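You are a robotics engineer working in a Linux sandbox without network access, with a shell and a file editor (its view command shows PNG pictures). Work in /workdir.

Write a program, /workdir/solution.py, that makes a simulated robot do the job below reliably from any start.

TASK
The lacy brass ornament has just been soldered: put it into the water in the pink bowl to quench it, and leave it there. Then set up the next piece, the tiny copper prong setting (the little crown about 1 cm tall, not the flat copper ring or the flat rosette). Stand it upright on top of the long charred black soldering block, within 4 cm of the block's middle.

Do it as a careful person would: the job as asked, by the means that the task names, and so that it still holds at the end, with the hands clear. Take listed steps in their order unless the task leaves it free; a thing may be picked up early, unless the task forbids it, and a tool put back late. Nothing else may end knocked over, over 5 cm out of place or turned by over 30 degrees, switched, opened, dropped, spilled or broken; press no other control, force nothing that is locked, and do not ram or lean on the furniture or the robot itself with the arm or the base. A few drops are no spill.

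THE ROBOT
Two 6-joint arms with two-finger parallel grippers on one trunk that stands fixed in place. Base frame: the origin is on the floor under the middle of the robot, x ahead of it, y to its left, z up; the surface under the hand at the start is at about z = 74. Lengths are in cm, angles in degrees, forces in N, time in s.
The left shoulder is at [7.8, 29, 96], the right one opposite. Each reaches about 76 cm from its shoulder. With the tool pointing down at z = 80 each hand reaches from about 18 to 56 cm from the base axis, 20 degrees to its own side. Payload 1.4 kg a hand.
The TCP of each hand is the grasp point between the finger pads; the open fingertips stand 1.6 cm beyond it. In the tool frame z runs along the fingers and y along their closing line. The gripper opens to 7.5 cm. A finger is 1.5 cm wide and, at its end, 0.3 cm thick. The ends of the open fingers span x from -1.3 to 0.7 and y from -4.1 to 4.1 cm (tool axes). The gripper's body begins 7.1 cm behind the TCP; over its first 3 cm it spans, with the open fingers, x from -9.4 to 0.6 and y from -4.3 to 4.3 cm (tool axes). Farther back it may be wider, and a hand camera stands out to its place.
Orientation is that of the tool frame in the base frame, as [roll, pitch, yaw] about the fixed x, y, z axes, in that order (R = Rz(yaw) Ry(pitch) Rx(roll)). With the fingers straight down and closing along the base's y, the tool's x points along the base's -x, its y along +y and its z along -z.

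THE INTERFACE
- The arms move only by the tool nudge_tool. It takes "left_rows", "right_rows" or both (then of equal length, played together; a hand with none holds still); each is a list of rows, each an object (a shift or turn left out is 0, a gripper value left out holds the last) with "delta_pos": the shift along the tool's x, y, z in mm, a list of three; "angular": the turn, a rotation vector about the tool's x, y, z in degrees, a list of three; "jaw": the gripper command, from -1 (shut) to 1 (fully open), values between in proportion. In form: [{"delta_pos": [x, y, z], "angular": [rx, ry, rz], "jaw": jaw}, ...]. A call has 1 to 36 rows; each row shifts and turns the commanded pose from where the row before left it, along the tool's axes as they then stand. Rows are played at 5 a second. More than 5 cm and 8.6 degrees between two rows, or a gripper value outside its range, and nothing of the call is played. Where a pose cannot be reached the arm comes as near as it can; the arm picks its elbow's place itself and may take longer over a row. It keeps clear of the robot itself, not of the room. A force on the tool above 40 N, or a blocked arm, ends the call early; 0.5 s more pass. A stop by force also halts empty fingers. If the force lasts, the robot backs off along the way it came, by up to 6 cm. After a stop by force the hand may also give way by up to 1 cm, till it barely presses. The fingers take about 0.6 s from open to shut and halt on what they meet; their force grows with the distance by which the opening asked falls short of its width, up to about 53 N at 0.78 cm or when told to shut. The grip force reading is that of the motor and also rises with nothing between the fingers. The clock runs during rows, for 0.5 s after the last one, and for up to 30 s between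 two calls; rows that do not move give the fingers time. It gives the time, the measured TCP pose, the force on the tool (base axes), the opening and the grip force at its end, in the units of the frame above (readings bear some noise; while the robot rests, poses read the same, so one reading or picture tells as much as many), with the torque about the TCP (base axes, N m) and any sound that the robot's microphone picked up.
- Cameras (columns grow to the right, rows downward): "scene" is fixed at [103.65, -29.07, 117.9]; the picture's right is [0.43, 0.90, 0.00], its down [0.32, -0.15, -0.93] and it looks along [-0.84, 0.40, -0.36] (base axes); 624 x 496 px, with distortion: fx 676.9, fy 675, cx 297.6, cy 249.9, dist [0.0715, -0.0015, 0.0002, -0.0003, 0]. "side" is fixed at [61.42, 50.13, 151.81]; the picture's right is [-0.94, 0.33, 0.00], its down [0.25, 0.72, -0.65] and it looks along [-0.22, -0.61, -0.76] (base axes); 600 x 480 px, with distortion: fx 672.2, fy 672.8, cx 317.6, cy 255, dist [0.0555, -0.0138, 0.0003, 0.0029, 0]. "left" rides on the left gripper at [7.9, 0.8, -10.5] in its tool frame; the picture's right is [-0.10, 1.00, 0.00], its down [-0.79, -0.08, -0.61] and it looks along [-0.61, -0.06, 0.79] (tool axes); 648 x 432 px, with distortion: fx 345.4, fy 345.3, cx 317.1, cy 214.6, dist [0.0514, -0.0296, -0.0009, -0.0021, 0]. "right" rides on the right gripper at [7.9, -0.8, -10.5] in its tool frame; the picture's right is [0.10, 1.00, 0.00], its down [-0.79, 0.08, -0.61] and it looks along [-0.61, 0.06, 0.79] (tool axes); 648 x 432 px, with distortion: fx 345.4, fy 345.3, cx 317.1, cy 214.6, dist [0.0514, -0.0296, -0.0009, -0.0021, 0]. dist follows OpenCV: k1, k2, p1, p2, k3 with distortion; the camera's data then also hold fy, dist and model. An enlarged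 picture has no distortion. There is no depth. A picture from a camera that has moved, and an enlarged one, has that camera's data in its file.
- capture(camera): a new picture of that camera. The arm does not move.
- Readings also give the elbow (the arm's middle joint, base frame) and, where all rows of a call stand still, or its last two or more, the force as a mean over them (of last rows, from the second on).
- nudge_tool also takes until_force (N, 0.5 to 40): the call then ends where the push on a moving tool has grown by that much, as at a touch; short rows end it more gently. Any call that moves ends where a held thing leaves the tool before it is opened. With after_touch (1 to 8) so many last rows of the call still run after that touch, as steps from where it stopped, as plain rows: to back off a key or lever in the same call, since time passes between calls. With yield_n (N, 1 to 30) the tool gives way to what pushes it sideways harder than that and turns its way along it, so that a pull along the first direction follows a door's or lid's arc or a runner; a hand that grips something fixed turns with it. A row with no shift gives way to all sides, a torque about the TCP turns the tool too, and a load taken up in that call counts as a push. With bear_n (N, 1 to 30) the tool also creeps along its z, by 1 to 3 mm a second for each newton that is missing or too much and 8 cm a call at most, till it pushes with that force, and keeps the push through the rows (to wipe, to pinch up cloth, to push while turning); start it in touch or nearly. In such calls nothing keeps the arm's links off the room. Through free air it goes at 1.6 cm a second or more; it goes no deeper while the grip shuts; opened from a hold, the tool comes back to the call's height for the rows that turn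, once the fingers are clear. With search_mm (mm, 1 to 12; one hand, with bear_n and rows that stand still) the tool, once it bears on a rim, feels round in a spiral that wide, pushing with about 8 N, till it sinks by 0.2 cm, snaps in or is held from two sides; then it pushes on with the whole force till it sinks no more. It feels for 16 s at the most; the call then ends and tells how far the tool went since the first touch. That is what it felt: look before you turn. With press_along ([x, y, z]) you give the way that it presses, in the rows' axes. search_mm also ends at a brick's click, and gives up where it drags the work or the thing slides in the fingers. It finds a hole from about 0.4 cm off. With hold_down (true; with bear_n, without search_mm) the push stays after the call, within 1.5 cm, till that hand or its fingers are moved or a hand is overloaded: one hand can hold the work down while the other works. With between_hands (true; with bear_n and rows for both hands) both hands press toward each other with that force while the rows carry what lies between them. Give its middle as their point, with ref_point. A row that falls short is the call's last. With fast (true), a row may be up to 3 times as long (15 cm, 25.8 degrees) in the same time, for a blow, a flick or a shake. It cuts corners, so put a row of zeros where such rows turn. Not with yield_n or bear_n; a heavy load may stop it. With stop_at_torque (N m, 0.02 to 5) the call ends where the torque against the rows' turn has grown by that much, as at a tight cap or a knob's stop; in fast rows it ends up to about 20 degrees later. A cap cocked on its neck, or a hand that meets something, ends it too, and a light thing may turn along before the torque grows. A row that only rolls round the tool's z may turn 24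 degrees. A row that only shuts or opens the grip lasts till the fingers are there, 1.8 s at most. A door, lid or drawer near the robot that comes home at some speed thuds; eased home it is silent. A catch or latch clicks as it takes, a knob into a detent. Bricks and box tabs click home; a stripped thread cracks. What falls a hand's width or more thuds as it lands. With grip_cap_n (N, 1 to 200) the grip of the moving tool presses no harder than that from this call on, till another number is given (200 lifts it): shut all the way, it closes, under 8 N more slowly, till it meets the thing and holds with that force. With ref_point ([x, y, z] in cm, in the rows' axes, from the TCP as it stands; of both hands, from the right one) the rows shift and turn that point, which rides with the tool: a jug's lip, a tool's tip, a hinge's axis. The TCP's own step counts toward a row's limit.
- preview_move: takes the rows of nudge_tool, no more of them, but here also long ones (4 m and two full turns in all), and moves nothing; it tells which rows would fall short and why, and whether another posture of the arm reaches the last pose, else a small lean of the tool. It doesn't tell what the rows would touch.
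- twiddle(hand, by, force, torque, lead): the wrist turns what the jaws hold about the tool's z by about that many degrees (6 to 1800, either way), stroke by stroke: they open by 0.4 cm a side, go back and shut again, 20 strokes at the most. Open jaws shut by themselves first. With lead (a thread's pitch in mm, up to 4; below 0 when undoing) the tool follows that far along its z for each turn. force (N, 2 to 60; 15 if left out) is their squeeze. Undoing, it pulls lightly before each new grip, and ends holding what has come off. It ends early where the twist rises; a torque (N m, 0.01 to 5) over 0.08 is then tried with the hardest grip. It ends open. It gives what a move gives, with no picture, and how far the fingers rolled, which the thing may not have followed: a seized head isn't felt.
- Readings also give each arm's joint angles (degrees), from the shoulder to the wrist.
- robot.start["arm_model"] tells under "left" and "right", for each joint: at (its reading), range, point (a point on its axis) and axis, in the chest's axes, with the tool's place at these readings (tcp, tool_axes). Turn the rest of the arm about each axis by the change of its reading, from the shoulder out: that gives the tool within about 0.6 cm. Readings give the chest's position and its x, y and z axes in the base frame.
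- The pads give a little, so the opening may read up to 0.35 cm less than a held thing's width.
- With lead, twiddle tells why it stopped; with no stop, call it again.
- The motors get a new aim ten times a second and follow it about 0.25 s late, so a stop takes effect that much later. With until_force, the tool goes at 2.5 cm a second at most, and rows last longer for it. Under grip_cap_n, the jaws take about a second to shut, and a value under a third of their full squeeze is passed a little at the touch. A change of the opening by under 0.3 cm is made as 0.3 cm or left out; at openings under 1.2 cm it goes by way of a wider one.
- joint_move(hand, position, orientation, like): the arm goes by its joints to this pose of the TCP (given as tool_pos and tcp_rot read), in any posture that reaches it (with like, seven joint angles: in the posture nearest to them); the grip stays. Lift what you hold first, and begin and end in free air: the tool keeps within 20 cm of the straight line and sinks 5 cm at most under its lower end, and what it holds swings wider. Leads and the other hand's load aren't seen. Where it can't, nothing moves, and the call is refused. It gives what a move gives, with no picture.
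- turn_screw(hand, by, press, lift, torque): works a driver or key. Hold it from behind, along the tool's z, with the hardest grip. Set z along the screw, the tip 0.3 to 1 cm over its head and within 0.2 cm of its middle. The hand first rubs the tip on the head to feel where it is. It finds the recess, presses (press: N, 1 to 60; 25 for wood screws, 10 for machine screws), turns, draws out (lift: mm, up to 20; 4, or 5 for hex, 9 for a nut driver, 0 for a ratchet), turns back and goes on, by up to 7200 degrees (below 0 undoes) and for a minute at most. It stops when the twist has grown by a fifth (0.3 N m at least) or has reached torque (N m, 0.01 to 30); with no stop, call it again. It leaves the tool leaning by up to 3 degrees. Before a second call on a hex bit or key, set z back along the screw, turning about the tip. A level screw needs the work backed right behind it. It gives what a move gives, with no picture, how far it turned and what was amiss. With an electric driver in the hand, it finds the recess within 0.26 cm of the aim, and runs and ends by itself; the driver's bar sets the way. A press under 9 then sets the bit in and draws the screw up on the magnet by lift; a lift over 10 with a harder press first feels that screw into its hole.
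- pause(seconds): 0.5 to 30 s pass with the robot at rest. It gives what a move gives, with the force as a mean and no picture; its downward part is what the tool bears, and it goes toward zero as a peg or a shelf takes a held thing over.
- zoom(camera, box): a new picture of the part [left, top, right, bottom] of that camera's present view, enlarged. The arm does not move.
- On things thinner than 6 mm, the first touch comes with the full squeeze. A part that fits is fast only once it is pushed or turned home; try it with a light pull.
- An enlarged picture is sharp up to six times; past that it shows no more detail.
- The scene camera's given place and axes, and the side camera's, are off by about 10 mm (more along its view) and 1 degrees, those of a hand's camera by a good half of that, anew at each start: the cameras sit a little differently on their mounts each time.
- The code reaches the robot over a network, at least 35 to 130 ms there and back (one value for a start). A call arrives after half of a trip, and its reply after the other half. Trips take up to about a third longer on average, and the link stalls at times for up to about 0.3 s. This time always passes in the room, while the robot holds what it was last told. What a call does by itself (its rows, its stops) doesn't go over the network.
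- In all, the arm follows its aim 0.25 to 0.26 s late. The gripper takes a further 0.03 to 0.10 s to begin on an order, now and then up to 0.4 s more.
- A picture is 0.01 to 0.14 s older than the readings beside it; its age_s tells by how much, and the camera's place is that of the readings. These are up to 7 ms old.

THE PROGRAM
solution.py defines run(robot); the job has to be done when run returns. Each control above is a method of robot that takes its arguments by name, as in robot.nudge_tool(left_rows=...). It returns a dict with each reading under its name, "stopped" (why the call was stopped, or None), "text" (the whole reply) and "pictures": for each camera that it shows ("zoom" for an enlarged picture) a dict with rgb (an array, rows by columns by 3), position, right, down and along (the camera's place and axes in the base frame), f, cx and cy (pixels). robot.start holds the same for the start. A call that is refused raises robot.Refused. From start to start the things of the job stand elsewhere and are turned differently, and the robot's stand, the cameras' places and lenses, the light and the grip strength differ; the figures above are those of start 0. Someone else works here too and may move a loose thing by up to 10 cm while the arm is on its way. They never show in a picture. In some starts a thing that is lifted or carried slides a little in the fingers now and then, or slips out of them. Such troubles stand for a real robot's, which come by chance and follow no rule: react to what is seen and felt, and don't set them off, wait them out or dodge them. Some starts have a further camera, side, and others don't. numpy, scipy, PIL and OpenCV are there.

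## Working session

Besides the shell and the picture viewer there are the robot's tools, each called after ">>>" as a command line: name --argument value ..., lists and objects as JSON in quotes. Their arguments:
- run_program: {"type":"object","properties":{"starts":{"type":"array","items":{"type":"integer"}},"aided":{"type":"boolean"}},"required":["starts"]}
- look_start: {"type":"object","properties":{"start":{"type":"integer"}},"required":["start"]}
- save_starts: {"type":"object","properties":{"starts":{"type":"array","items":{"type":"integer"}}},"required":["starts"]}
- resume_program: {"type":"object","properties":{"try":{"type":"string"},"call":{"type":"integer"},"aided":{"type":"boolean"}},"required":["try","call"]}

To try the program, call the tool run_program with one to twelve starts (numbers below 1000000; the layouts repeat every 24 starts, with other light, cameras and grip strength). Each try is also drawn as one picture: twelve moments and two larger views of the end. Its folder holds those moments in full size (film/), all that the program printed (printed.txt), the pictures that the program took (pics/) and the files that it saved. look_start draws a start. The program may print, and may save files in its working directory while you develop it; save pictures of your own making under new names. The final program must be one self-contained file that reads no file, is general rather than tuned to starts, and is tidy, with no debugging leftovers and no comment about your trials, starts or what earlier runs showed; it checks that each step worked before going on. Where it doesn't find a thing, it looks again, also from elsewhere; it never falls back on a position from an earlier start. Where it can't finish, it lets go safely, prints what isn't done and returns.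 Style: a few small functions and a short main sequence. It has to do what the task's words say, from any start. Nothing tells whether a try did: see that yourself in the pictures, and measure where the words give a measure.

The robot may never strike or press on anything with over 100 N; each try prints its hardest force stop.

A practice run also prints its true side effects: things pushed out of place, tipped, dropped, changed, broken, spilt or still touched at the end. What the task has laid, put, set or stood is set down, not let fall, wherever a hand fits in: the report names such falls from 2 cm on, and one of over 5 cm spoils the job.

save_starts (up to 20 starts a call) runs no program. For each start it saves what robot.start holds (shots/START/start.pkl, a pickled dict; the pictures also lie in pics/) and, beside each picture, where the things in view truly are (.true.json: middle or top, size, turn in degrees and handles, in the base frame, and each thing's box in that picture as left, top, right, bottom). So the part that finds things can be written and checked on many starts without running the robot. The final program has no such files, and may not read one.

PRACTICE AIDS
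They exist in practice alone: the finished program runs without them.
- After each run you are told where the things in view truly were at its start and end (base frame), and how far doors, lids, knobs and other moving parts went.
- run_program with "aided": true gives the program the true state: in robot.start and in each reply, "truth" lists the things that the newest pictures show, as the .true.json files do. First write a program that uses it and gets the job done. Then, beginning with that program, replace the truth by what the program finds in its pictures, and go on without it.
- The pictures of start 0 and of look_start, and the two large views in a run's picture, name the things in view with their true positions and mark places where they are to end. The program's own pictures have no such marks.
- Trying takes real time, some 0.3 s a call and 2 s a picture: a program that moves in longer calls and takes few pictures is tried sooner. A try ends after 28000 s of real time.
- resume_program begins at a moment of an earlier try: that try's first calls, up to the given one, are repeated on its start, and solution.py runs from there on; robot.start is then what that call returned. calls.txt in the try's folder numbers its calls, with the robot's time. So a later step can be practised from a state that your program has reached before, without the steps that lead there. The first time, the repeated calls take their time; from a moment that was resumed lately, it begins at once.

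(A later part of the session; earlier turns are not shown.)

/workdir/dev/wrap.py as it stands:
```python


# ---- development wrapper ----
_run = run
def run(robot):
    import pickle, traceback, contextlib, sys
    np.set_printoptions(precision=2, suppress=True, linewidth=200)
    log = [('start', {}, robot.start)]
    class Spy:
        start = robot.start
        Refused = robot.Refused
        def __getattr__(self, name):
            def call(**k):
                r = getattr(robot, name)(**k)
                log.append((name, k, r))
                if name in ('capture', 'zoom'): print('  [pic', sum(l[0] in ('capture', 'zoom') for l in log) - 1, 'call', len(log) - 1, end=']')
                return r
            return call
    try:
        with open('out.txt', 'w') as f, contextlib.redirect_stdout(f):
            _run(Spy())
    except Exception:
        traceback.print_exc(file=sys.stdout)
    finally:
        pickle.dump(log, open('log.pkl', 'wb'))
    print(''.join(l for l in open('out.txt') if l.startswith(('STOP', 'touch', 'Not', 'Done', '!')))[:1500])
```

```bash
cd /workdir; cat dev/build.sh; cat dev/res.py; cat dev/exp.py; wc dev/main.py; sed -n 1,430p dev/main.py
```

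```text
#!/bin/bash
cd /workdir
if [ "$1" = final ]; then grep -v '# DBG' dev/main.py > solution.py
elif [ -n "$1" ]; then (cat dev/main.py; sed "s/@MODE@/$1/" dev/${2:-exp}.py; cat dev/wrap.py) > solution.py
else cat dev/main.py dev/wrap.py > solution.py; fi
python3 -c "import ast;ast.parse(open('solution.py').read())" && wc -l solution.py


# ---- practice: resume from the middle of a try ----
_init = Hand.__init__
def init(self, robot, side):
    if "arm_model" not in robot.start:
        robot.start = dict(robot.start, pictures={s: robot.capture(camera=s)["pictures"][s] for s in ("left", "right")},
                           arm_model={s: dict(point=[[6.0, y, 0]]) for s, y in (("left", 30), ("right", -30))})
    _init(self, robot, side)
Hand.__init__ = init
ROUNDS = 5
if "@MODE@" == "ornament":
    def set_up(hand): return True
if "@MODE@" == "crown":
    def quench(hand): return True


# ---- practice experiment: drop things once to exercise the recovery ----
MODE = "@MODE@"
_carry, _dropped = carry, {}
def carry(hand, at, level, scene):
    kind = hand.held
    rng = np.random.default_rng(int(hand.robot.start["left_tool_pos"][0] * 1000))
    if kind.name not in _dropped:
        _dropped[kind.name] = 1
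        ax = hand.tool().axes
        if kind.name == "crown":
            frac = rng.uniform(0, 0.6)
            p = hand.pad() + frac * (np.r_[at[:2], hand.pad()[2]] - hand.pad())
            hand.go(p, turn(ax[:, 1] * np.radians(-rng.uniform(15, 35))) @ ax)
        else:
            frac = rng.uniform(0.25, 0.5)
            p = hand.pad() + frac * (np.r_[at[:2], hand.pad()[2]] - hand.pad())
            hand.go(p)
        print("! drop at", hand.pad(), frac)
        hand.open(hand.opening + 2)
        raise Mishap("dropped on purpose")
    _carry(hand, at, level, scene)
if MODE == "crown":
    def quench(hand): return True
if MODE == "ornament":
    def set_up(hand): return True
ROUNDS = 5
  836  5176 40658 dev/main.py
"""Quench the brass ornament in the pink bowl, then stand the copper crown on the soldering block.

Lengths are in cm and angles in degrees. Each hand works by its own camera, which is first
calibrated on the fingertips and on the grain of the bench.
"""
import contextlib
import itertools
from collections import namedtuple

import cv2
import numpy as np
from scipy.ndimage import map_coordinates
from scipy.optimize import least_squares, minimize
from scipy.spatial.transform import Rotation

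UP = np.array([0.0, 0.0, 1.0])
BENCH = 74.0
BENCH_MIDDLE = np.array([48.0, 0.0, BENCH])
BLOCK_LENGTH, BLOCK_WIDTH, BLOCK_TOP = 35.0, 6.0, BENCH + 3.4
BOWL_RADIUS, BOWL_RIM, BOWL_FLOOR = 7.65, BENCH + 5.6, BENCH + 0.3
BEAD_RADIUS, BEAD_HEIGHT = 2.35, 1.6
BEADS = BEAD_RADIUS * np.array([[np.cos(a), np.sin(a), 0] for a in np.radians(np.arange(0, 360, 15))])
CROWN_HEIGHT = 0.9
# Sections of a finger from its end: tool z, tool x of its back, thickness. Its front is at x = 0.7.
FINGER = np.array([[1.6, -0.3, 0.25], [1.0, -0.85, 0.34], [0, -1.7, 0.53], [-1, -2.35, 0.73],
                   [-4, -4.4, 1.95], [-5.5, -10, 2.7], [-6.5, -10, 2.7]])
PALM = np.array(list(itertools.product((0.9, -9.4), (-6.6, 6.6), (-6.3, -8))))
CAMERA = np.array(list(itertools.product((6.8, 10.2), (-2.5, 2.5), (-9.8, -13))))
PAD = np.array([0.05, 0, 1.15])  # the middle of the fingertips' pads in the tool frame
WRIST = np.array([-4.3, 0, -16.65])
SHOULDER, UPPER_ARM, FOREARM, WRIST_LINK = 2.0, 26.4, 25.2, 7.4
FULL_OPENING = 7.5
TILTS, EASY_TILT = range(-25, 46, 5), 10
CLEAR = BOWL_RIM + 3.5  # the height at which empty fingers pass over the work
# Poses of the left hand, as x, y, z, yaw and tilt.
PARK = (28, 34, 97, 0, 0)
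LOOKOUTS = [(28, 16, 97, 0, 0), (28, 4, 97, 0, 0), (38, 3, 96, -15, 20), (38, 17, 96, 0, 14), (34, 10, 96, 0, 5)]
FURTHER_LOOKOUTS = [(46, 20, 92, 0, 25), (46, 6, 92, -15, 25), (30, -4, 93, -20, 0), (30, 26, 93, 0, 0)]
ROUNDS = 10

Pose = namedtuple("Pose", "at axes")
Scene = namedtuple("Scene", "bowl block views")
Kind = namedtuple("Kind", "name spot fit half opening force widths bulge flip hang press carry")


class Mishap(Exception):
    """Something was not as expected, so that the step must begin anew."""


# ---------------------------------------------------------------- geometry and pictures

def turn(vector):
    return Rotation.from_rotvec(vector).as_matrix()


def euler(order, angles):
    return Rotation.from_euler(order, angles, degrees=True).as_matrix()


def bearing(vector):
    return np.degrees(np.arctan2(vector[1], vector[0]))


def finger(side, opening, sections=FINGER):
    """Corners of one finger's sections in the tool frame."""
    return np.array([[x, side * (opening / 2 + y), z]
                     for z, back, thick in sections for x in (0.7, back) for y in (0, thick)])


def plane(centre, half, scale):
    """A level square of points around centre, scale of them to the cm."""
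    x, y = np.mgrid[-half:half:1 / scale, -half:half:1 / scale]
    return centre + np.dstack([x, y, 0 * x])


def blur(image, sigma):
    return cv2.GaussianBlur(np.float32(image), (0, 0), sigma)


def detail(image, sigma):
    return blur(image, sigma) - blur(image, 2 * sigma)


def edges(image, sigma, soft):
    """The gradient, saturating so that faint edges count nearly as much as strong ones."""
    slope = np.dstack(np.gradient(blur(image, sigma)))
    return slope / (np.linalg.norm(slope, axis=2, keepdims=True) + soft)


def correlate(image, kernel):
    return cv2.filter2D(np.float32(image), -1, np.float32(kernel), borderType=cv2.BORDER_CONSTANT)


def disc(size):
    return cv2.getStructuringElement(cv2.MORPH_ELLIPSE, (size, size))


def look_up(image, pixels):
    return map_coordinates(image, [pixels[..., 1], pixels[..., 0]], order=1)


def peak(image):
    return np.unravel_index(image.argmax(), image.shape)


def peaks(score, points, least, most, spacing=21):
    """The points at the highest local maxima of score."""
    tops = (score == cv2.dilate(score, disc(spacing))) & (score > least)
    return points[tops][np.argsort(-score[tops])[:most]]


def refine(cost, steps, rounds):
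    """Minimise cost from zero; gives the best arguments and the cost there."""
    simplex = np.vstack([np.zeros(len(steps)), np.diag(steps)])
    best = minimize(cost, simplex[0], method="Nelder-Mead", options=dict(initial_simplex=simplex, maxfev=rounds))
    return best.x, best.fun


class Camera:
    """A lens at a pose whose axes are the picture's right, its down and the line of sight."""

    def __init__(self, lens, pose):
        self.at, self.axes = pose
        self.focal = np.array([lens["f"], lens.get("fy", lens["f"])])
        self.middle = np.array([lens["cx"], lens["cy"]])
        self.dist = np.array(lens.get("dist", np.zeros(5)), float)

    def project(self, points):
        local = (points - self.at) @ self.axes
        x, y = (np.clip(local[..., i] / np.maximum(local[..., 2], 1e-3), -1.5, 1.5) for i in (0, 1))
        k1, k2, p1, p2, k3 = self.dist
        r = x * x + y * y
        gain = 1 + r * (k1 + r * (k2 + r * k3)) + 2 * p1 * y + 2 * p2 * x
        return np.stack([x * gain + p2 * r, y * gain + p1 * r], -1) * self.focal + self.middle

    def at_height(self, points, z):
        """Where the lines of sight through points cross the height z."""
        return self.at + (points - self.at) * (z - self.at[2]) / (points[..., 2:] - self.at[2])


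class View(Camera):
    """A hand camera's picture as white-balanced log colours, with the gripper masked out."""

    def __init__(self, picture, tool, mount, opening):
        super().__init__(picture, Pose(tool.at + tool.axes @ mount.at, tool.axes @ mount.axes))
        hidden = np.zeros(picture["rgb"].shape[:2], np.uint8)
        for part in [PALM] + [finger(s, opening, cut) for s in (-1, 1) for cut in (FINGER[:4], FINGER[3:])]:
            cv2.fillConvexPoly(hidden, cv2.convexHull(np.int32(Camera(picture, mount).project(part))), 1)
        self.free = 1 - cv2.dilate(hidden, disc(7))
        self.colour = np.log(blur(picture["rgb"], 0.7) + 12)
        self.colour -= np.median(self.colour, (0, 1))

    def sample(self, points):
        """Red, green and blue at a grid of points, and a mask of those in sight."""
        pixels = np.float32(self.project(points))
        colour, free = (cv2.remap(image, pixels, None, cv2.INTER_LINEAR) for image in (self.colour, self.free))
        return (*cv2.split(colour), cv2.erode(free, disc(5)))


def face_on(view, at, half, scale):
    """A camera in the view's place that looks straight at a point, and what its pixels show of the plane there."""
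    distance, size = np.linalg.norm(at - view.at), int(2 * half * scale)
    ahead = (at - view.at) / distance
    right = np.cross(view.axes[:, 1], ahead) / np.linalg.norm(np.cross(view.axes[:, 1], ahead))
    axes = np.c_[right, np.cross(ahead, right), ahead]
    row, column = (np.mgrid[:size, :size] - size / 2) / scale
    eye = Camera(dict(f=scale * distance, cx=size / 2, cy=size / 2), (view.at, axes))
    return eye, at + np.dstack([column, row]) @ axes[:, :2].T


# ---------------------------------------------------------------- calibration

def fit_mount(pictures, mount, opening):
    """Correct the camera's pose in the tool frame by where the dark fingertips show in the pictures."""
    zoom, reach = 3, 50
    brightest = np.log(np.max([p["rgb"] for p in pictures], axis=(0, 3)) + 10.0)
    slopes = edges(cv2.resize(brightest, None, fx=zoom, fy=zoom, interpolation=cv2.INTER_CUBIC), 2, 0.02)
    fingers = [finger(side, opening, FINGER[:4]) for side in (-1, 1)]
    tips = np.array([corners[:2].mean(0) for corners in fingers])

    def moved(x):
        return Pose(mount.at + x[:3], mount.axes @ turn(x[3:]))

    def find_tip(outline):
        tip, anchor = outline[:2].mean(0), np.array([40, 6]) * zoom
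        shape = np.zeros((40 * zoom, 80 * zoom), np.uint8)
        cv2.fillConvexPoly(shape, cv2.convexHull(np.int32((outline - tip + anchor) * 16)), 1, cv2.LINE_8, 4)
        pattern = -np.dstack(np.gradient(blur(shape, 1.5))) * np.linspace(2, 0.3, len(shape))[:, None, None]
        left, top = corner = np.int32(tip - anchor) - reach * zoom
        window = slopes[top:top + (2 * reach + 40) * zoom, left:left + (2 * reach + 80) * zoom]
        return peak(cv2.matchTemplate(window, np.float32(pattern), cv2.TM_CCORR))[::-1] + corner + anchor

    x = np.zeros(6)
    for _ in range(2):
        seen = np.array([(find_tip(Camera(pictures[0], moved(x)).project(f) * zoom + 1) - 1) / zoom for f in fingers])
        x = least_squares(lambda x: np.r_[(Camera(pictures[0], moved(x)).project(tips) - seen).ravel(),
                                          x[:3], x[3:] * 50], x).x
    return moved(x)


def match_views(views):
    """Pairs of views that show the same speck, with the two rays to it in their cameras' axes."""
    points, found, pairs, rays = plane(BENCH_MIDDLE, 32, 12), [], [], []
    for view in views:
        _, green, _, free = view.sample(points)
        grain = np.uint8(np.clip(128 + 150 * (green - blur(green, 15)), 0, 255))
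        keys, codes = cv2.SIFT_create(contrastThreshold=0.01).detectAndCompute(grain, cv2.erode(free, disc(5)))
        found.append((np.array([points[0, 0] + [k.pt[1] / 12, k.pt[0] / 12, 0] for k in keys]), codes))
    for a, b in itertools.combinations([i for i, (specks, _) in enumerate(found) if len(specks) > 1], 2):
        for best, second in cv2.BFMatcher().knnMatch(found[a][1], found[b][1], k=2):
            here, there = found[a][0][best.queryIdx], found[b][0][best.trainIdx]
            if best.distance < 0.7 * second.distance and np.linalg.norm(here - there) < 5:
                pairs.append((a, b))
                rays.append([(here - views[a].at) @ views[a].axes, (there - views[b].at) @ views[b].axes])
    if len(pairs) < 60:
        raise Mishap("too little of the bench shows to calibrate the camera")
    return np.array(pairs), rays / np.linalg.norm(rays, axis=2, keepdims=True)


def adjust(tools, frames, mount, pairs, rays):
    """Make matched rays meet, most of them on the bench.

    Gives the turn by which the tool truly leans off its readings (in the arm's own frames),
    the tool's corrected poses, and the points in which the rays meet.
    """
    places, axes = (np.array(part) for part in zip(*tools))
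    spread = np.r_[[0.05] * 3, np.tile(np.repeat([0.01, 0.25], 3), len(tools))]

    def corrected(x):
        own = x[3:].reshape(-1, 6)
        return places + own[:, 3:], turn(frames @ x[:3] + own[:, :3]) @ axes

    def meet(x):
        at, rotation = corrected(x)
        eyes = (at + rotation @ mount.at)[pairs]
        one, other = np.einsum("nkij,nkj->kni", (rotation @ mount.axes)[pairs], rays)
        base, normal = eyes[:, 1] - eyes[:, 0], np.cross(one, other)
        miss = 2 * (normal * base).sum(1) / np.linalg.norm(np.cross(base, one + other), axis=1)
        parallax = np.linalg.norm(normal, axis=1)
        depth = (np.cross(base, other) * normal).sum(1) / parallax ** 2
        return eyes[:, 0] + depth[:, None] * one, miss, parallax

    def off_level(z):
        return z - np.where(z < (BENCH + BLOCK_TOP) / 2, BENCH, BLOCK_TOP)

    def solve(x, level):
        def errors(x, tolerance):
            points, miss, parallax = meet(x)
            e = np.r_[miss, (off_level(points[:, 2]) * parallax / 30)[level]] / tolerance
            return np.r_[np.sign(e) * np.sqrt(np.log1p(e * e)), 2 * x / spread]
        for tolerance in (0.012, 0.003):
            x = least_squares(errors, x, args=(tolerance,), x_scale=spread, ftol=1e-4).x
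        points, miss, parallax = meet(x)
        return x, points, (abs(miss) < 0.003) & (parallax > 0.12)

    x, points, sound = solve(0 * spread, [])
    slopes = np.mgrid[-0.15:0.151:0.01, -0.15:0.151:0.01, -2:2:0.2].reshape(3, -1).T
    spots = np.c_[(points - BENCH_MIDDLE)[:, :2], np.ones(len(points))]
    x, points, sound = solve(x, max((sound & (abs(off_level(points[:, 2] - spots @ s)) < 0.3) for s in slopes), key=np.sum))
    x, points, sound = solve(x, sound & (abs(off_level(points[:, 2])) < 0.4))
    return x[:3], [Pose(*pose) for pose in zip(*corrected(x))], points[sound]


# ---------------------------------------------------------------- finding things

def large_pink(red, green, blue, least):
    """Mask of the pink patches of more than least pixels."""
    _, labels, sizes, _ = cv2.connectedComponentsWithStats(np.uint8((red - green > 0.4) & (blue > green)))
    return np.uint8((labels > 0) & (sizes[labels, cv2.CC_STAT_AREA] > least))


def find_bowl(view):
    """Score and centre of the bowl's rim, a bright circle along the outline of the pink."""
    points = plane(np.r_[BENCH_MIDDLE[:2], BOWL_RIM], 32, 6)
    red, green, blue, free = view.sample(points)
    pink, outline = large_pink(red, green, blue, 90), np.zeros_like(free)
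    if pink.any():
        cv2.polylines(outline, [cv2.convexHull(cv2.findNonZero(pink))], True, 1, 3)
    rim = (np.clip(detail(red, 1.2) / 0.05, -1, 1) + outline) * pink * free
    found = []
    for size in np.arange(0.88, 1.14, 0.02):
        band = np.exp(-((np.hypot(*np.mgrid[-59:60, -59:60]) / 6 - size * BOWL_RADIUS) / 0.18) ** 2)
        score = correlate(rim, band / band.sum())
        found.append((score.max(), view.at + (points[peak(score)] - view.at) / size))
    return max(found, key=lambda circle: circle[0])


def lace_in_water(view, bowl):
    """The densest fine detail that shows through the bowl's water."""
    points = plane(np.r_[bowl[:2], BOWL_FLOOR + 1], 8, 8)
    red, green, _, free = view.sample(points)
    through_mouth = np.linalg.norm(view.at_height(points, bowl[2]) - bowl, axis=2) < BOWL_RADIUS - 0.8
    on_floor = np.linalg.norm((points - bowl)[..., :2], axis=2) < BOWL_RADIUS - 2
    water = cv2.erode(free * (through_mouth & on_floor & (red - green < 0.3)), disc(7))
    return blur(np.minimum(abs(detail(green, 1)) / 0.03, 1) * water, 10).max()


def find_block(views, cloud):
    """The block's top face: a long rectangle of edges that holds the specks at its height."""
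    raised = cloud[abs(cloud[:, 2] - BLOCK_TOP) < 1]
    if len(raised) < 20:
        return None
    points = plane(np.median(raised, 0), 32, 5)
    specks = np.histogram2d(*(raised - points[0, 0])[:, :2].T, bins=len(points), range=[[0, 64]] * 2)[0] / len(raised)
    lines, seen = 0, 0
    for view in views:
        _, green, _, free = view.sample(points)
        lines, seen = lines + free * (edges(green, 1, 0.02) @ [1, 1j]) ** 2, seen + free
    x, y = np.mgrid[-95:96, -95:96] / 5
    found = []
    for angle in np.radians(np.arange(0, 180, 1.5)):
        local = (x + 1j * y) * np.exp(-1j * angle)
        along, across = abs(local.real) - BLOCK_LENGTH / 2, abs(local.imag) - BLOCK_WIDTH / 2
        sides, ends = np.exp(-(across / 0.3) ** 2) * (along < 0), np.exp(-(along / 0.6) ** 2) * (across < 0)
        crosswise = (lines * np.exp(-2j * angle)).real / np.maximum(seen, 1)
        score = correlate(crosswise, 0.4 * ends / ends.sum() - sides / sides.sum())
        score += 0.5 * correlate(specks, (along < 0) & (across < 0))
        found.append((score.max(), Pose(points[peak(score)], turn(angle * UP))))
    score, block = max(found, key=lambda rectangle: rectangle[0])
    print('   block', score, block.at, bearing(block.axes[:, 0]))  # DBG
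    return block if score > 0.6 else None


def is_brass(red, green, blue):
    return (green - blue > 0.15) & (red - green < 0.5 * (green - blue))


def spot_ornament(view):
    """Places with much fine brassy detail."""
    points = plane(np.r_[BENCH_MIDDLE[:2], BLOCK_TOP], 32, 8)
    red, green, blue, free = view.sample(points)
    lace = np.minimum(abs(detail(green, 1)) / 0.06, 1) * is_brass(red, green, blue) * free
    return peaks(blur(lace, 12), points, 0.15, 3)


def rings_through(eye, dots):
    """Centres and axes of all rings that have three of their beads, each four from the next, in line with dots."""
    local, found = (dots - eye.at) @ eye.axes, []
    for a, b, c in itertools.permutations(range(len(dots)), 3):
        if a < c and max(np.linalg.norm(local[[a, c]] - local[b], axis=1)) < 1.5 * BEAD_RADIUS:
            rays = local[[a, b, c], :2] / local[[a, b, c], 2:]
            _, turns, shifts = cv2.solveP3P(BEADS[[-4, 0, 4]], rays, np.eye(3), None, cv2.SOLVEPNP_AP3P)
            found += [np.r_[s, t].ravel() for s, t in zip(shifts, turns) if 0.7 < s[2, 0] / local[0, 2] < 1.4]
    found = np.reshape(found, (-1, 6))
    return eye.at + found[:, :3] @ eye.axes.T, eye.axes @ turn(found[:, 3:])


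def fit_beads(eye, silver, dots):
    """The pose of the ring of beads in a picture of silveriness; None if it does not show clearly."""
    def shine(centre, axes):
        """Beads that hide one another count once, and those on the far side less."""
        spokes = BEADS @ axes.swapaxes(-1, -2)
        pixels = eye.project(centre[..., None, :] + spokes)
        spots = np.complex64(pixels @ [1, 1j])
        shared = np.exp(-abs(spots[..., None] - spots[..., None, :]) ** 2 / 12).sum(-1)
        return np.mean(look_up(silver, pixels) * (1 - 0.1 * spokes @ eye.axes[:, 2]) / shared, -1)

    def settle(centre, axes):
        x, _ = refine(lambda x: -shine(centre + x[:3], axes @ turn(x[3:])), [0.1] * 3 + [0.05] * 3, 500)
        return Pose(centre + x[:3], axes @ turn(x[3:]))

    centres, axes = rings_through(eye, dots)
    if not len(centres):
        return None
    ring = max((settle(centres[i], axes[i]) for i in np.argsort(-shine(centres, axes))[:6]), key=lambda ring: shine(*ring))
    beads, gaps = (look_up(silver, eye.project(ring.at + BEADS @ (ring.axes @ euler("z", a)).T)) for a in (0, 7.5))
    print('   beads', np.sort(beads - gaps)[-10:].mean().round(2))  # DBG
    return ring if np.sort(beads - gaps)[-10:].mean() > 0.24 else None


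def fit_ornament(view, guess):
    """The ornament's pose: at its cage's centre, z toward its silver beads and x toward its leaves."""
    eye, points = face_on(view, guess.at, 6, 20)
    red, green, blue, free = view.sample(points)
    silver, brass = detail(1.5 * blue - 0.8 * green, 1.5) * free, is_brass(red, green, blue) * free
    ring = fit_beads(eye, silver, peaks(silver * (blur(brass, 6) > 0.1), points, 0.04, 32, 5))
    if not ring:
        return None

    def hoops(normal, size, depths):
        return eye.project(np.vstack([ring.at + size * BEADS @ ring.axes.T - depth * normal for depth in depths]))

    def brassy(normal):
        return look_up(blur(brass, 1), hoops(normal, 0.92, (0.35, 1.5))).mean() + 0.08 * normal @ guess.axes[:, 2]

    normal = max(ring.axes[:, 2], -ring.axes[:, 2], key=brassy)
    cage = cv2.fillConvexPoly(0 * brass, cv2.convexHull(np.int32(hoops(normal, 1.1, (0, BEAD_HEIGHT)))), 1)
    patches = cv2.connectedComponents(brass | cage)[1]
    centre, rays = ring.at - BEAD_HEIGHT / 2 * normal, points[np.isin(patches, patches[cage > 0]) > cage] - view.at
    leaves = view.at - centre + rays * ((centre - view.at) @ normal / (rays @ normal))[:, None]
    across = np.cross(normal, leaves[np.linalg.norm(leaves, axis=1) < 4.5].sum(0) + 1500 * guess.axes[:, 0] + 1e-6)
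    across /= np.linalg.norm(across)
    return Pose(centre, np.c_[np.cross(across, normal), across, normal])


def spot_crown(view):
    """Small, lone reddish spots away from the bowl's pink."""
    points = plane(BENCH_MIDDLE + UP * CROWN_HEIGHT / 2, 32, 8)
    red, green, blue, free = view.sample(points)
    bowl = cv2.dilate(large_pink(red, green, blue, 150), disc(9))
    redness = blur(np.clip(red - green, -0.1, 0.6) * free * (1 - bowl), 3)
    return peaks(redness - cv2.dilate(redness, disc(33) - np.pad(disc(29), 2)), points, 0.04, 3)


def crown_model():
    """Points of the crown's basket about its centre, their redness and yellowness, and points of its prongs."""
    x, y, z = points = np.mgrid[-0.59:0.6:0.02, -0.59:0.6:0.02, -0.33:0.58:0.02].reshape(3, -1)
    out, along = np.maximum(abs(x), abs(y)) - 0.485, np.minimum(abs(x), abs(y)) - 0.485
    posts = np.hypot(out - 0.01, along - 0.01) < 0.05
    wires = posts | (np.hypot(out, abs(z) - 0.27) < 0.045) & (along < 0)
    basket = (wires | (abs(out) < 0.016) & (abs(z) < 0.27)) & (z < 0.34)
    return points.T[basket], np.where(wires[basket, None], [0.3, 0.35], [0.72, -0.15]), points.T[posts & (z > 0.34)]


BASKET, BASKET_TINTS, PRONGS = crown_model()


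def fit_crown(view, guess):
    """The crown's pose, z toward its prongs, by matching drawings of it, standing and lying, to the picture."""
    eye, points = face_on(view, guess.at, 2.2, 30)
    size, margin = len(points), 36
    red, green, blue, _ = view.sample(points)
    tints = blur(np.dstack([red - green, 2 * (green - blue)]), 0.6)
    tints = np.clip(tints - np.median(tints, (0, 1)), -0.4, 0.8)
    tints[..., 1] -= blur(tints[..., 1], 8)

    def paint(body, colours):
        far_first = np.argsort(-body @ eye.axes[:, 2])
        u, v = np.clip(np.int32(eye.project(body[far_first]) + 0.5), 0, size - 1).T
        image = np.zeros((size, size, 2))
```

```bash
cd /workdir; sed -n 430,900p dev/main.py
```

```text
        image = np.zeros((size, size, 2))
        image[v, u] = np.broadcast_to(colours, (len(body), 2))[far_first]
        return blur(image, 1)

    def draw(at, axes):
        image = paint(at + BASKET @ axes.T, BASKET_TINTS)
        image[..., 1] -= blur(image[..., 1], 8)
        return image

    def match(tip):
        trials = []
        for yaw, depth in itertools.product(range(0, 90 + tip, 15), (1, 0.85)):
            drawing = draw(view.at + depth * (guess.at - view.at), euler("yz", [tip, yaw]))
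            score = cv2.matchTemplate(tints, drawing[margin:-margin, margin:-margin], cv2.TM_CCOEFF_NORMED)
            trials.append((score.max(), peak(score), yaw, depth))
        _, (top, left), yaw, depth = max(trials)
        ray = depth * (points[top - margin + size // 2, left - margin + size // 2] - view.at)
        window = np.s_[top:top + size - 2 * margin, left:left + size - 2 * margin]

        def pose(x):
            shift = np.c_[eye.axes[:, :2], ray] @ x[:3].clip(-0.2, 0.2)
            return Pose(view.at + ray + shift, euler("yz", [tip, yaw + x[3]]))

        x, cost = refine(lambda x: -cv2.matchTemplate(tints[window], draw(*pose(x))[window], cv2.TM_CCOEFF_NORMED)[0, 0],
                         [0.04, 0.04, 0.05, 7], 120)
        return -cost, pose(x)

    def prongs(axes):
        outside = np.clip(1 - 3 * paint(at + BASKET @ axes.T, 1), 0, 1)
        return (paint(at + PRONGS @ axes.T, 1) * outside * (tints - 0.07)).sum() + axes[:, 2] @ guess.axes[:, 2]

    fits = match(0), match(90)
    score, (at, axes) = max(fits, key=lambda fit: fit[0] + 0.025 * abs(fit[1].axes[:, 2] @ guess.axes[:, 2]))
    print('   crown', np.array([f[0] for f in fits]), np.array([prongs(axes), prongs(axes * [-1, 1, -1])]).round())  # DBG
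    axes = max(axes, axes * [-1, 1, -1], key=prongs)
    return Pose(at + 0.11 * axes[:, 2], axes) if score > 0.78 else None


# ---------------------------------------------------------------- the hands

def posture(yaw, tilt):
    """Tool axes with the fingers pointing down, tilted toward the direction yaw."""
    return euler("yz", [-tilt, yaw]) @ np.diag([-1.0, 1.0, -1.0])


class Hand:
    """One arm with its gripper and camera. The places it is sent to are those of PAD."""

    def __init__(self, robot, side):
        self.robot, self.side = robot, side
        self.base = robot.start["chest position"] + np.r_[robot.start["arm_model"][side]["point"][0][:2], 0]
        self.lean, self.held = np.zeros(3), None
        self.read(robot.start)
        self.lens = robot.start["pictures"][side]
        to_tool = self.reading.axes.T
        axes = Rotation.from_matrix(to_tool @ np.c_[self.lens["right"], self.lens["down"], self.lens["along"]])
        self.mount = self.given_mount = Pose(to_tool @ (self.lens["position"] - self.reading.at), axes.as_matrix())

    def read(self, reply):
        self.reading = Pose(np.array(reply[self.side + "_tool_pos"]), euler("xyz", reply[self.side + "_tcp_rot"]))
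        self.opening = reply[self.side + "_gripper_width"]

    def frame(self):
        """Axes of the vertical plane in which the arm lies."""
        return euler("z", bearing(self.reading.at + self.reading.axes @ WRIST - self.base))

    def tool(self):
        return Pose(self.reading.at, turn(self.frame() @ self.lean) @ self.reading.axes)

    def pad(self):
        return self.reading.at + self.tool().axes @ PAD

    def reaches(self, at, axes):
        """Whether the arm's length and its wrist's pitch and roll allow this pose, with some to spare."""
        wrist = at + axes @ (WRIST - PAD) - self.base
        frame = euler("z", bearing(wrist))
        (out, _, up), local = wrist @ frame, frame.T @ turn(-frame @ self.lean) @ axes
        pitch = np.arctan2(local[0, 2], -local[2, 2])
        out, up = out - SHOULDER - WRIST_LINK * np.sin(pitch), up + WRIST_LINK * np.cos(pitch)
        span = np.hypot(out, up)
        if not 15 < span < UPPER_ARM + FOREARM - 0.9:
            return False
        slope = np.arctan2(up, out) - np.arccos((span ** 2 + FOREARM ** 2 - UPPER_ARM ** 2) / (2 * span * FOREARM))
        return np.degrees(slope - pitch) < 8 and local[1, 1] > -0.3

    def play(self, rows, **options):
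        reply = self.robot.nudge_tool(**{self.side + "_rows": rows}, **options)
        self.read(reply)
        if reply["stopped"]: print("STOP", reply["stopped"])  # DBG
        stop = reply["stopped"] or ""
        if self.held and (self.opening < 0.4 or "left the tool" in stop):
            lost, self.held = self.held, None
            raise Mishap(f"the {lost.name} slipped out of the fingers")
        if stop and "left the tool" not in stop:
            raise Mishap(f"the arm was {stop}")

    def move(self, shift, twist=np.zeros(3), pace=3.0):
        """Shift and turn the tool's aim, by vectors in the base frame."""
        count = int(np.ceil(max(1, np.linalg.norm(shift) / pace, np.degrees(np.linalg.norm(twist)) / (2 * pace))))
        start = self.reading.axes
        rows = [dict(delta_pos=(10 * shift / count @ turn(twist * i / count) @ start).tolist(),
                     angular=np.degrees(twist / count @ start).tolist()) for i in range(count)]
        for first in range(0, count, 36):
            self.play(rows[first:first + 36])

    def go(self, at, axes=None, slack=0.5):
        """Move to a pose, and make up for what the soft joints fall short."""
        axes = self.tool().axes if axes is None else axes
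        for gain in (1, 0.8, 0.7, 0.6, 0.6):
            twist = Rotation.from_matrix(axes @ self.tool().axes.T).as_rotvec()
            if np.linalg.norm(at - self.pad()) < slack and np.linalg.norm(twist) < 0.04:
                break
            self.move(gain * (at - axes @ PAD - self.reading.at), gain * twist, pace=1.5 if self.held else 3.0)
        print("   go", self.side[0], at, "err", self.pad() - at, gain)  # DBG

    def lower(self, at):
        """Step down toward at until there, or until the tool no longer follows because it touches."""
        heights, lag, follows = [self.pad()[2]], 0, True
        while heights[-1] > at[2] + 0.1 and len(heights) < 40:
            error = at - self.pad()
            step = min(-error[2], 0.4)
            self.move(np.r_[0.4 * follows * error[:2], -step])
            sunk = heights[-1] - self.pad()[2]
            heights.append(self.pad()[2])
            lag, follows = lag + step - sunk, sunk > 0.15
            under_way = len(heights) > 6 and heights[0] - heights[-1] > 0.5
            if lag > 3.2 or under_way and heights[-5] - heights[-1] < 0.35 and heights[-1] > at[2] + 0.4:
                self.move(1.2 * UP)
                break
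        print("   lower", np.array(heights), "err", self.pad() - at, "lag", round(lag, 2))  # DBG

    def rise(self, z):
        if self.pad()[2] < z - 0.5:
            self.go(np.r_[self.pad()[:2], z])

    def open(self, opening):
        self.held = None
        self.play([dict(jaw=min(opening / FULL_OPENING, 1) * 2 - 1)] + [{}] * 3)

    def let_go(self):
        """Lower what is held until it rests, open the fingers and lift them clear."""
        if self.held:
            with contextlib.suppress(Mishap):
                self.lower(np.r_[self.pad()[:2], BENCH - 1])
        if self.held: self.look_at(self.pad(), self.held.half)  # DBG
        self.open(self.opening + 1.8)
        self.rise(CLEAR)

    def grip(self, kind):
        self.play([dict(jaw=-1)] + [{}] * 3, grip_cap_n=kind.force)
        self.play([{}] * 2)
        print("   grip", self.opening)  # DBG
        if not kind.widths[0] < self.opening < kind.widths[1]:
            raise Mishap(f"the fingers missed the {kind.name}")
        self.held = kind

    def visit(self, x, y, z, yaw, tilt):
        """Go to a high pose, given for the left hand and mirrored for the right."""
        mirror = np.sign(self.base[1])
        self.go(np.array([x, mirror * y, z]), posture(mirror * yaw, tilt), slack=1.5)

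    def park(self):
        with contextlib.suppress(Mishap, self.robot.Refused):
            self.rise(CLEAR)
            self.visit(*PARK)

    def capture(self):
        return self.robot.capture(camera=self.side)["pictures"][self.side]

    def look(self):
        return View(self.capture(), self.tool(), self.mount, self.opening)

    def look_at(self, at, half):
        """An enlarged view of what lies within half of a place; None if that is out of the picture."""
        tool, size = self.tool(), np.array(self.lens["rgb"].shape[1::-1])
        camera = Camera(self.lens, Pose(tool.at + tool.axes @ self.mount.at, tool.axes @ self.mount.axes))
        pixel = camera.project(at)
        if (pixel < 0).any() or (pixel > size).any():
            return None
        reach = np.minimum(max(45, half * camera.focal[0] / np.linalg.norm(at - camera.at)) * size / size[1], size / 2)
        middle = np.clip(pixel, reach, size - reach)
        box = np.r_[middle - reach, middle + reach].astype(int).tolist()
        return View(self.robot.zoom(camera=self.side, box=box)["pictures"]["zoom"], tool, self.mount, self.opening)


# ---------------------------------------------------------------- the job

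ORNAMENT = Kind("ornament", spot_ornament, fit_ornament, half=6, opening=FULL_OPENING, force=15, widths=(3.8, 7),
                bulge=0.8, flip=180, hang=1.05, press=0, carry=BOWL_RIM + 2.2)
CROWN = Kind("crown", spot_crown, fit_crown, half=2.6, opening=3.2, force=12, widths=(0.55, 1.7),
             bulge=0, flip=360, hang=0.7, press=1.7, carry=BOWL_RIM + 1)


def survey(hand):
    """Calibrate the hand on pictures from several lookouts, and find the bowl and the block in them."""
    hand.rise(CLEAR)
    pictures, readings, frames = [], [], []
    for lookout in LOOKOUTS:
        hand.visit(*lookout)
        if not pictures:
            hand.open(FULL_OPENING)
        pictures.append(hand.capture())
        readings.append(hand.reading)
        frames.append(hand.frame())
    hand.mount = fit_mount(pictures, hand.given_mount, hand.opening)

    def views(tools):
        return [View(picture, tool, hand.mount, hand.opening) for picture, tool in zip(pictures, tools)]

    hand.lean, tools, cloud = adjust(readings, np.array(frames), hand.mount, *match_views(views(readings)))
    seen = views(tools)
    score, bowl = max(map(find_bowl, seen), key=lambda found: found[0])
    print("survey", hand.side, hand.mount.at, np.degrees(hand.lean), len(cloud), "bowl", score, bowl)  # DBG
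    return Scene(bowl if score > 0.6 else None, find_block(seen, cloud), seen)


def inspect(hand, kind, guess):
    view = hand.look_at(guess.at, kind.half)
    thing = view and kind.fit(view, guess)
    print("  seen", kind.name, "guess", guess.at, thing and (thing.at, thing.at - hand.pad(), round(bearing(thing.axes[:, 1]) - 90), thing.axes[:, 2]))  # DBG
    return thing


def search(hand, kind, expected=()):
    """Look for a thing from here, then from one lookout after another; expected places come first."""
    for lookout in [None] + LOOKOUTS + FURTHER_LOOKOUTS:
        if lookout:
            hand.visit(*lookout)
        for place in [*expected, *kind.spot(hand.look())]:
            thing = inspect(hand, kind, Pose(place, np.diag(UP)))
            if thing:
                return thing
    raise Mishap(f"the {kind.name} is nowhere to be seen")


def crowding(at, axes, opening, scene):
    """How far the gripper in this pose comes too near the bench, the bowl and the block."""
    sections = np.array([np.interp(np.arange(-1, 6.6, 0.75), -FINGER[:, 0], column) for column in FINGER.T]).T
    points = at + (np.vstack([finger(-1, opening, sections), finger(1, opening, sections), CAMERA]) - PAD) @ axes.T
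    gaps = [points[:, 2] - BENCH]
    if scene.bowl is not None:
        inside, *outside = np.linalg.norm((np.vstack([at, points]) - scene.bowl)[:, :2], axis=1) - BOWL_RADIUS
        gaps.append(np.maximum(points[:, 2] - BOWL_RIM, np.sign(inside) * np.array(outside)))
    if scene.block:
        local = (points - scene.block.at) @ scene.block.axes
        gaps.append(np.c_[abs(local[:, :2]) - [BLOCK_LENGTH / 2, BLOCK_WIDTH / 2], local[:, 2]].max(1))
    wanted = np.minimum(1.2, 0.5 * (points[:, 2] - at[2]))
    return np.maximum(wanted - np.min(gaps, 0), 0).max()


def choose(hand, options, opening, scene):
    """Of options (cost, place, yaw, tilt), the cheapest yaw and tilt within reach that keep the gripper clear."""
    def total(option):
        cost, (x, y, z), yaw, tilt = option
        at, axes = np.array([x, y, max(z, BENCH + 0.7)]), posture(yaw, tilt)
        aside = abs((yaw - bearing(at - hand.base) + 180) % 360 - 180)
        short = sum(not hand.reaches(place, axes) for place in (at, np.array([x, y, CLEAR])))
        return cost + 0.05 * aside + 40 * crowding(at, axes, opening, scene) + 500 * short

    best = min(options, key=total)
    print("  choose", round(best[0], 1), np.array(best[2:]), round(total(best), 1), "crowding", round(crowding(best[1], posture(*best[2:]), opening, scene), 2))  # DBG
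    return best[2:]


def level_tilt(kind, thing, yaw, tilt):
    """The tilt at which a thing gripped with this yaw and tilt would stand as it should."""
    forward, _, up = thing.axes[:, 2] @ euler("z", yaw)
    return (tilt + np.degrees(np.arctan2(forward, up)) - EASY_TILT + kind.flip / 2) % kind.flip - kind.flip / 2 + EASY_TILT


def grip_point(kind, thing, axes):
    """Where the pads take a thing: midway between its sides and above its centre, more so if it is on edge."""
    leaves, _, normal = thing.axes.T
    return thing.at + 0.25 * UP + kind.bulge * (leaves @ axes[:, 1] * axes[:, 1] + UP - normal[2] * normal)


def choose_grasp(hand, kind, thing, scene):
    """The yaw and tilt that take a thing by plain sides, and so that it can be set down as it should stand."""
    options = []
    for yaw, tilt in itertools.product(range(0, 360, 4), TILTS):
        axes, level = posture(yaw, tilt), level_tilt(kind, thing, yaw, tilt)
        x, y, z = abs(axes[:, 1] @ thing.axes)
        askew, unlevel = 25 * (x if kind.bulge else min(x, y)) + 70 * z, abs(level - np.clip(level, TILTS[0], TILTS[-1]))
        options.append((askew + 0.4 * abs(tilt - EASY_TILT) + 0.7 * unlevel, grip_point(kind, thing, axes), yaw, tilt))
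    return choose(hand, options, kind.opening, scene)


def close_in(hand, kind, thing, axes, height=None):
    """Hover over a thing, at first clear of all the work, and see that it is still there; gives its pose anew."""
    at = grip_point(kind, thing, axes)
    height = height or max(6, CLEAR - 1 - at[2])
    hand.go(at + height * UP - max(height - 3.5, 0) * axes[:, 2] * (1 - UP), axes, slack=0.15 + 0.1 * height)
    seen = inspect(hand, kind, thing)
    if np.linalg.norm(seen.at - thing.at) > 1.5 + 0.3 * height if seen else height > 2:
        raise Mishap(f"the {kind.name} has moved")
    return seen or thing


def pick(hand, kind, thing, scene):
    """Close in on a thing, watching it all the way, and lift it. Gives the tilt to set it down with."""
    yaw, tilt = choose_grasp(hand, kind, thing, scene)
    axes, drift = posture(yaw, tilt), np.zeros(3)
    hand.open(kind.opening)
    for height in (None, 3.5, 1.8):
        thing = close_in(hand, kind, thing, axes, height)
    for slack in (0.42, 0.42, 0.6, 0.9):
        at = grip_point(kind, thing, axes) - drift
        hand.go(at + 1.8 * UP, slack=0.6)
        hand.lower(at - kind.press * UP)
        thing = inspect(hand, kind, thing) or thing
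        miss = hand.pad() - grip_point(kind, thing, axes)
        if np.linalg.norm(miss) < slack:
            hand.grip(kind._replace(hang=kind.hang + kind.half / 2 * np.hypot(*thing.axes[:2, 2])))
            hand.rise(kind.carry + hand.held.hang)
            hand.look_at(hand.pad(), kind.half)  # DBG
            return level_tilt(kind, thing, yaw, tilt)
        drift = 0.7 * np.clip(hand.pad() - at, -1, 1) * (1 - UP)
    raise Mishap(f"the fingers do not get to the {kind.name}")


def carry(hand, at, level, scene):
    """Bring the held thing over a place, as level as the arm's reach allows."""
    options = [(abs(tilt - level), at + hand.held.hang * UP, bearing(at - hand.base) + angle, tilt)
               for angle in range(-75, 76, 15) for tilt in [*TILTS, np.clip(level, TILTS[0], TILTS[-1])]]
    axes = posture(*choose(hand, options, hand.opening + 1.8, scene))
    hand.go(np.r_[at[:2], hand.held.carry + hand.held.hang], axes)
    hand.look_at(hand.pad(), hand.held.half)  # DBG


def set_down(hand, at):
    """Lower the held thing on to a place, and let go of it there."""
    hand.go(at + (hand.held.hang + 1.7) * UP, slack=0.4)
    hand.let_go()


def quench(hand):
    """One round of the first step: True if the ornament lies in the bowl, else an attempt to put it there."""
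    scene = survey(hand)
    if scene.bowl is None:
        raise Mishap("the bowl is nowhere to be seen")
    print("  lace", np.array([lace_in_water(view, scene.bowl) for view in scene.views]))  # DBG
    if np.median([lace_in_water(view, scene.bowl) for view in scene.views]) > 0.36:
        return True
    ornament = search(hand, ORNAMENT)
    if np.linalg.norm(ornament.at - np.r_[scene.bowl[:2], BOWL_FLOOR]) < BOWL_RADIUS - 2:
        return True
    level = pick(hand, ORNAMENT, ornament, scene)
    for _ in range(4):
        at = np.r_[scene.bowl[:2], BOWL_FLOOR]
        carry(hand, at, level, scene)
        score, bowl = find_bowl(hand.look())
        print("  bowl", score, bowl)  # DBG
        if score > 0.55 and np.linalg.norm((bowl - at)[:2]) < 1.2:
            return set_down(hand, np.r_[bowl[:2], BOWL_FLOOR])
        scene = scene._replace(bowl=bowl if score > 0.25 else scene.bowl)
    carry(hand, ornament.at, level, scene)
    raise Mishap("the bowl was not found under the hand")


def on_middle(crown, block):
    offset = crown.at - block.at - CROWN_HEIGHT / 2 * UP
    return np.linalg.norm(offset[:2]) < 2.3 and abs(offset[2]) < 1.7


def set_up(hand):
    """One round of the second step: True if the crown stands in place, else an attempt to stand it there."""
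    scene = survey(hand)
    if not scene.block:
        raise Mishap("the block is nowhere to be seen")
    crown = search(hand, CROWN, [scene.block.at + CROWN_HEIGHT / 2 * UP])
    crown = close_in(hand, CROWN, crown, posture(*choose_grasp(hand, CROWN, crown, scene)))
    if crown.axes[2, 2] > 0.9 and on_middle(crown, scene.block):
        hand.visit(*LOOKOUTS[-1])
        return on_middle(search(hand, CROWN, [crown.at]), scene.block)
    carry(hand, scene.block.at, pick(hand, CROWN, crown, scene), scene)
    set_down(hand, scene.block.at)


def persist(hand, step):
    """Repeat a step until it is seen to be done; gives what stood in the way if it never is."""
    trouble = "it did not stay in place"
    for _ in range(ROUNDS):
        try:
            if step(hand):
                return None
        except (Mishap, hand.robot.Refused) as mishap:
            trouble = mishap
            print("!", mishap)  # DBG
            with contextlib.suppress(Mishap, hand.robot.Refused):
                hand.let_go()
    return trouble


def run(robot):
    left, right = Hand(robot, "left"), Hand(robot, "right")
    left.park()
    trouble = persist(right, quench)
    right.park()
    if trouble:
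        print(f"Not done: the ornament is not quenched ({trouble}), so the crown is not set up either.")
        return
    trouble = persist(left, set_up)
    if trouble:
        left.park()
        print(f"Not done: the ornament is quenched, but the crown is not set up ({trouble}).")
        return
    print("Done: the ornament lies in the water and the crown stands on the block.")
```

```bash
cd /workdir; sed -i 's/if "arm_model" not in robot.start:/if side not in robot.start["pictures"] or "arm_model" not in robot.start:/' dev/res.py; dev/build.sh ornament res; cat dev/wrap.py; cat dev/h14.py; ls runs | tail -20
```

```text
877 solution.py


# ---- development wrapper ----
_run = run
def run(robot):
    import pickle, traceback, contextlib, sys
    np.set_printoptions(precision=2, suppress=True, linewidth=200)
    log = [('start', {}, robot.start)]
    class Spy:
        start = robot.start
        Refused = robot.Refused
        def __getattr__(self, name):
            def call(**k):
                r = getattr(robot, name)(**k)
                log.append((name, k, r))
                if name in ('capture', 'zoom'): print('  [pic', sum(l[0] in ('capture', 'zoom') for l in log) - 1, 'call', len(log) - 1, end=']')
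                return r
            return call
    try:
        with open('out.txt', 'w') as f, contextlib.redirect_stdout(f):
            _run(Spy())
    except Exception:
        traceback.print_exc(file=sys.stdout)
    finally:
        pickle.dump(log, open('log.pkl', 'wb'))
    print(''.join(l for l in open('out.txt') if l.startswith(('STOP', 'touch', 'Not', 'Done', '!')))[:1500])
import sys,re
from h5 import *
for run in sys.argv[1:]:
    F=frames(run); print('==',run); on=int(run[:3])>16
    for line in open(f'/workdir/runs/{run}/out.txt'):
        m=re.findall(r'\[pic (\d+)',line)
        if m: j=int(m[-1])
        line=re.sub(r'\[pic.*?\]','',line).strip()
        if 'drop at' in line or 'slipped' in line: on=True
        if not on: continue
        if line.startswith('seen orn'):
            T=F[j].get('truth',{}); t=T.get('brass filigree ornament'); b=T.get('pink quench bowl'); k=T.get('charred soldering block')
            g=nums(line)
            if t and np.linalg.norm(g[:2]-t['centre'][:2])<5: print(j,'None' if 'None' in line else f"{g[3:6]} rel {g[6:9]} {g[9]} n {g[10:13]}",'T',t['centre'],t.get('tilt'),'bowl',b and b['centre'][:2],'blk',k and k['yaw'])
        elif re.match('choose|grip|!|STOP|lower|survey|block',line): print('   ',re.sub(' +',' ',line)[:170])
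014_start24
014_start25
014_start26
014_start27
014_start28
014_start29
014_start30
014_start31
015_start27
015_start30
016_start10
016_start12
016_start13
016_start16
016_start2
016_start27
017_start27
018_start2
019_start13
020_start27
```

>>> resume_program --try "016_start27" --call 38 --aided true

```text
start 27: the program ran to its end; ended at 315 s after 219 calls; force stops 0; side effects: none; picture: runs/021_start27/film.png
truly, at the start (base frame, cm): brass filigree ornament middle [40.4, -4.1, 78.2], turned -90.0 degrees; pink quench bowl middle [54.0, -8.0, 76.8], turned -90.0 degrees; copper prong setting middle [55.0, 9.9, 74.4], turned 176.0 degrees; charred soldering block middle [38.6, 6.8, 76.1], turned -90.0 degrees; round wooden block middle [35.3, -12.5, 78.1], turned -90.0 degrees; flux brush middle [28.7, -6.4, 76.8], turned -91.0 degrees; flux dish middle [28.9, -8.6, 75.5], turned -90.0 degrees; copper halo ring middle [28.5, -17.8, 74.1], turned -90.0 degrees; steel binding wire middle [34.0, -21.0, 74.0], turned -90.0 degrees; sooted clay tile middle [33.9, 7.4, 74.4], turned -90.0 degrees; chain nose pliers handle middle [28.4, -26.7, 74.5], turned to 0.0 degrees (shut 0.0, open 35.0); jump ring middle [36.5, -25.2, 74.0], turned -90.0 degrees; chain nose pliers middle [31.2, -26.6, 74.5], turned -90.0 degrees; broken black tile middle [43.7, 9.8, 74.4], turned -90.0 degrees; bent copper strip middle [34.6, -29.9, 74.0], turned -90.0 degrees; tiny copper rosette middle [48.5, -18.1, 74.1], turned -90.0 degrees
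truly, at the end (base frame, cm): brass filigree ornament middle [45.9, -7.2, 76.1], turned -20.0 degrees; pink quench bowl middle [56.3, -7.6, 76.8], turned -91.0 degrees; copper prong setting middle [55.0, 9.9, 74.4], turned 176.0 degrees; charred soldering block middle [37.2, 6.2, 76.1], turned -91.0 degrees; chain nose pliers middle [31.2, -26.6, 74.5], turned -90.0 degrees; chain nose pliers handle middle [28.4, -26.7, 74.5], turned to 0.0 degrees (shut 0.0, open 35.0); bent copper strip middle [34.6, -29.9, 74.0], turned -90.0 degrees; fine copper wire middle [34.2, -38.3, 74.0], turned -90.0 degrees; bright copper wire middle [36.2, -36.4, 74.2], turned -90.0 degrees; brass square middle [36.6, -34.4, 74.0], turned -90.0 degrees; thick copper wire middle [37.2, -36.9, 74.1], turned -90.0 degrees; clay crucible middle [40.5, -38.2, 75.4], turned -98.0 degrees; bright copper wire middle [39.1, -33.9, 74.1], turned -90.0 degrees; rusty chasing punch middle [34.4, -44.2, 74.6], turned -90.0 degrees; jump ring middle [36.5, -25.2, 74.0], turned -90.0 degrees; fine copper wire middle [35.1, -43.9, 74.0], turned -90.0 degrees
truly, parts that move: chain nose pliers handle turns from 0 (shut) to 35 (open) degrees: 0 at the start, 0 to 0 on the way, 0 at the end; blue lined tool drawer slides from 0 (shut) to 330 (open) mm: 0 at the start, 0 to 0 on the way, 0 at the end
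STOP stopped in row 4 (right hand): the held thing left the tool; the commanded pose is now the measured one
! the ornament slipped out of the fingers
! the fingers missed the ornament
STOP stopped in row 3 (right hand): the held thing left the tool; the commanded pose is now the measured one
! the ornament slipped out of the fingers
! the fingers missed the ornament
! the fingers missed the ornament
Not done: the ornament is not quenched (the fingers missed the ornament), so the crown is not set up either.
```

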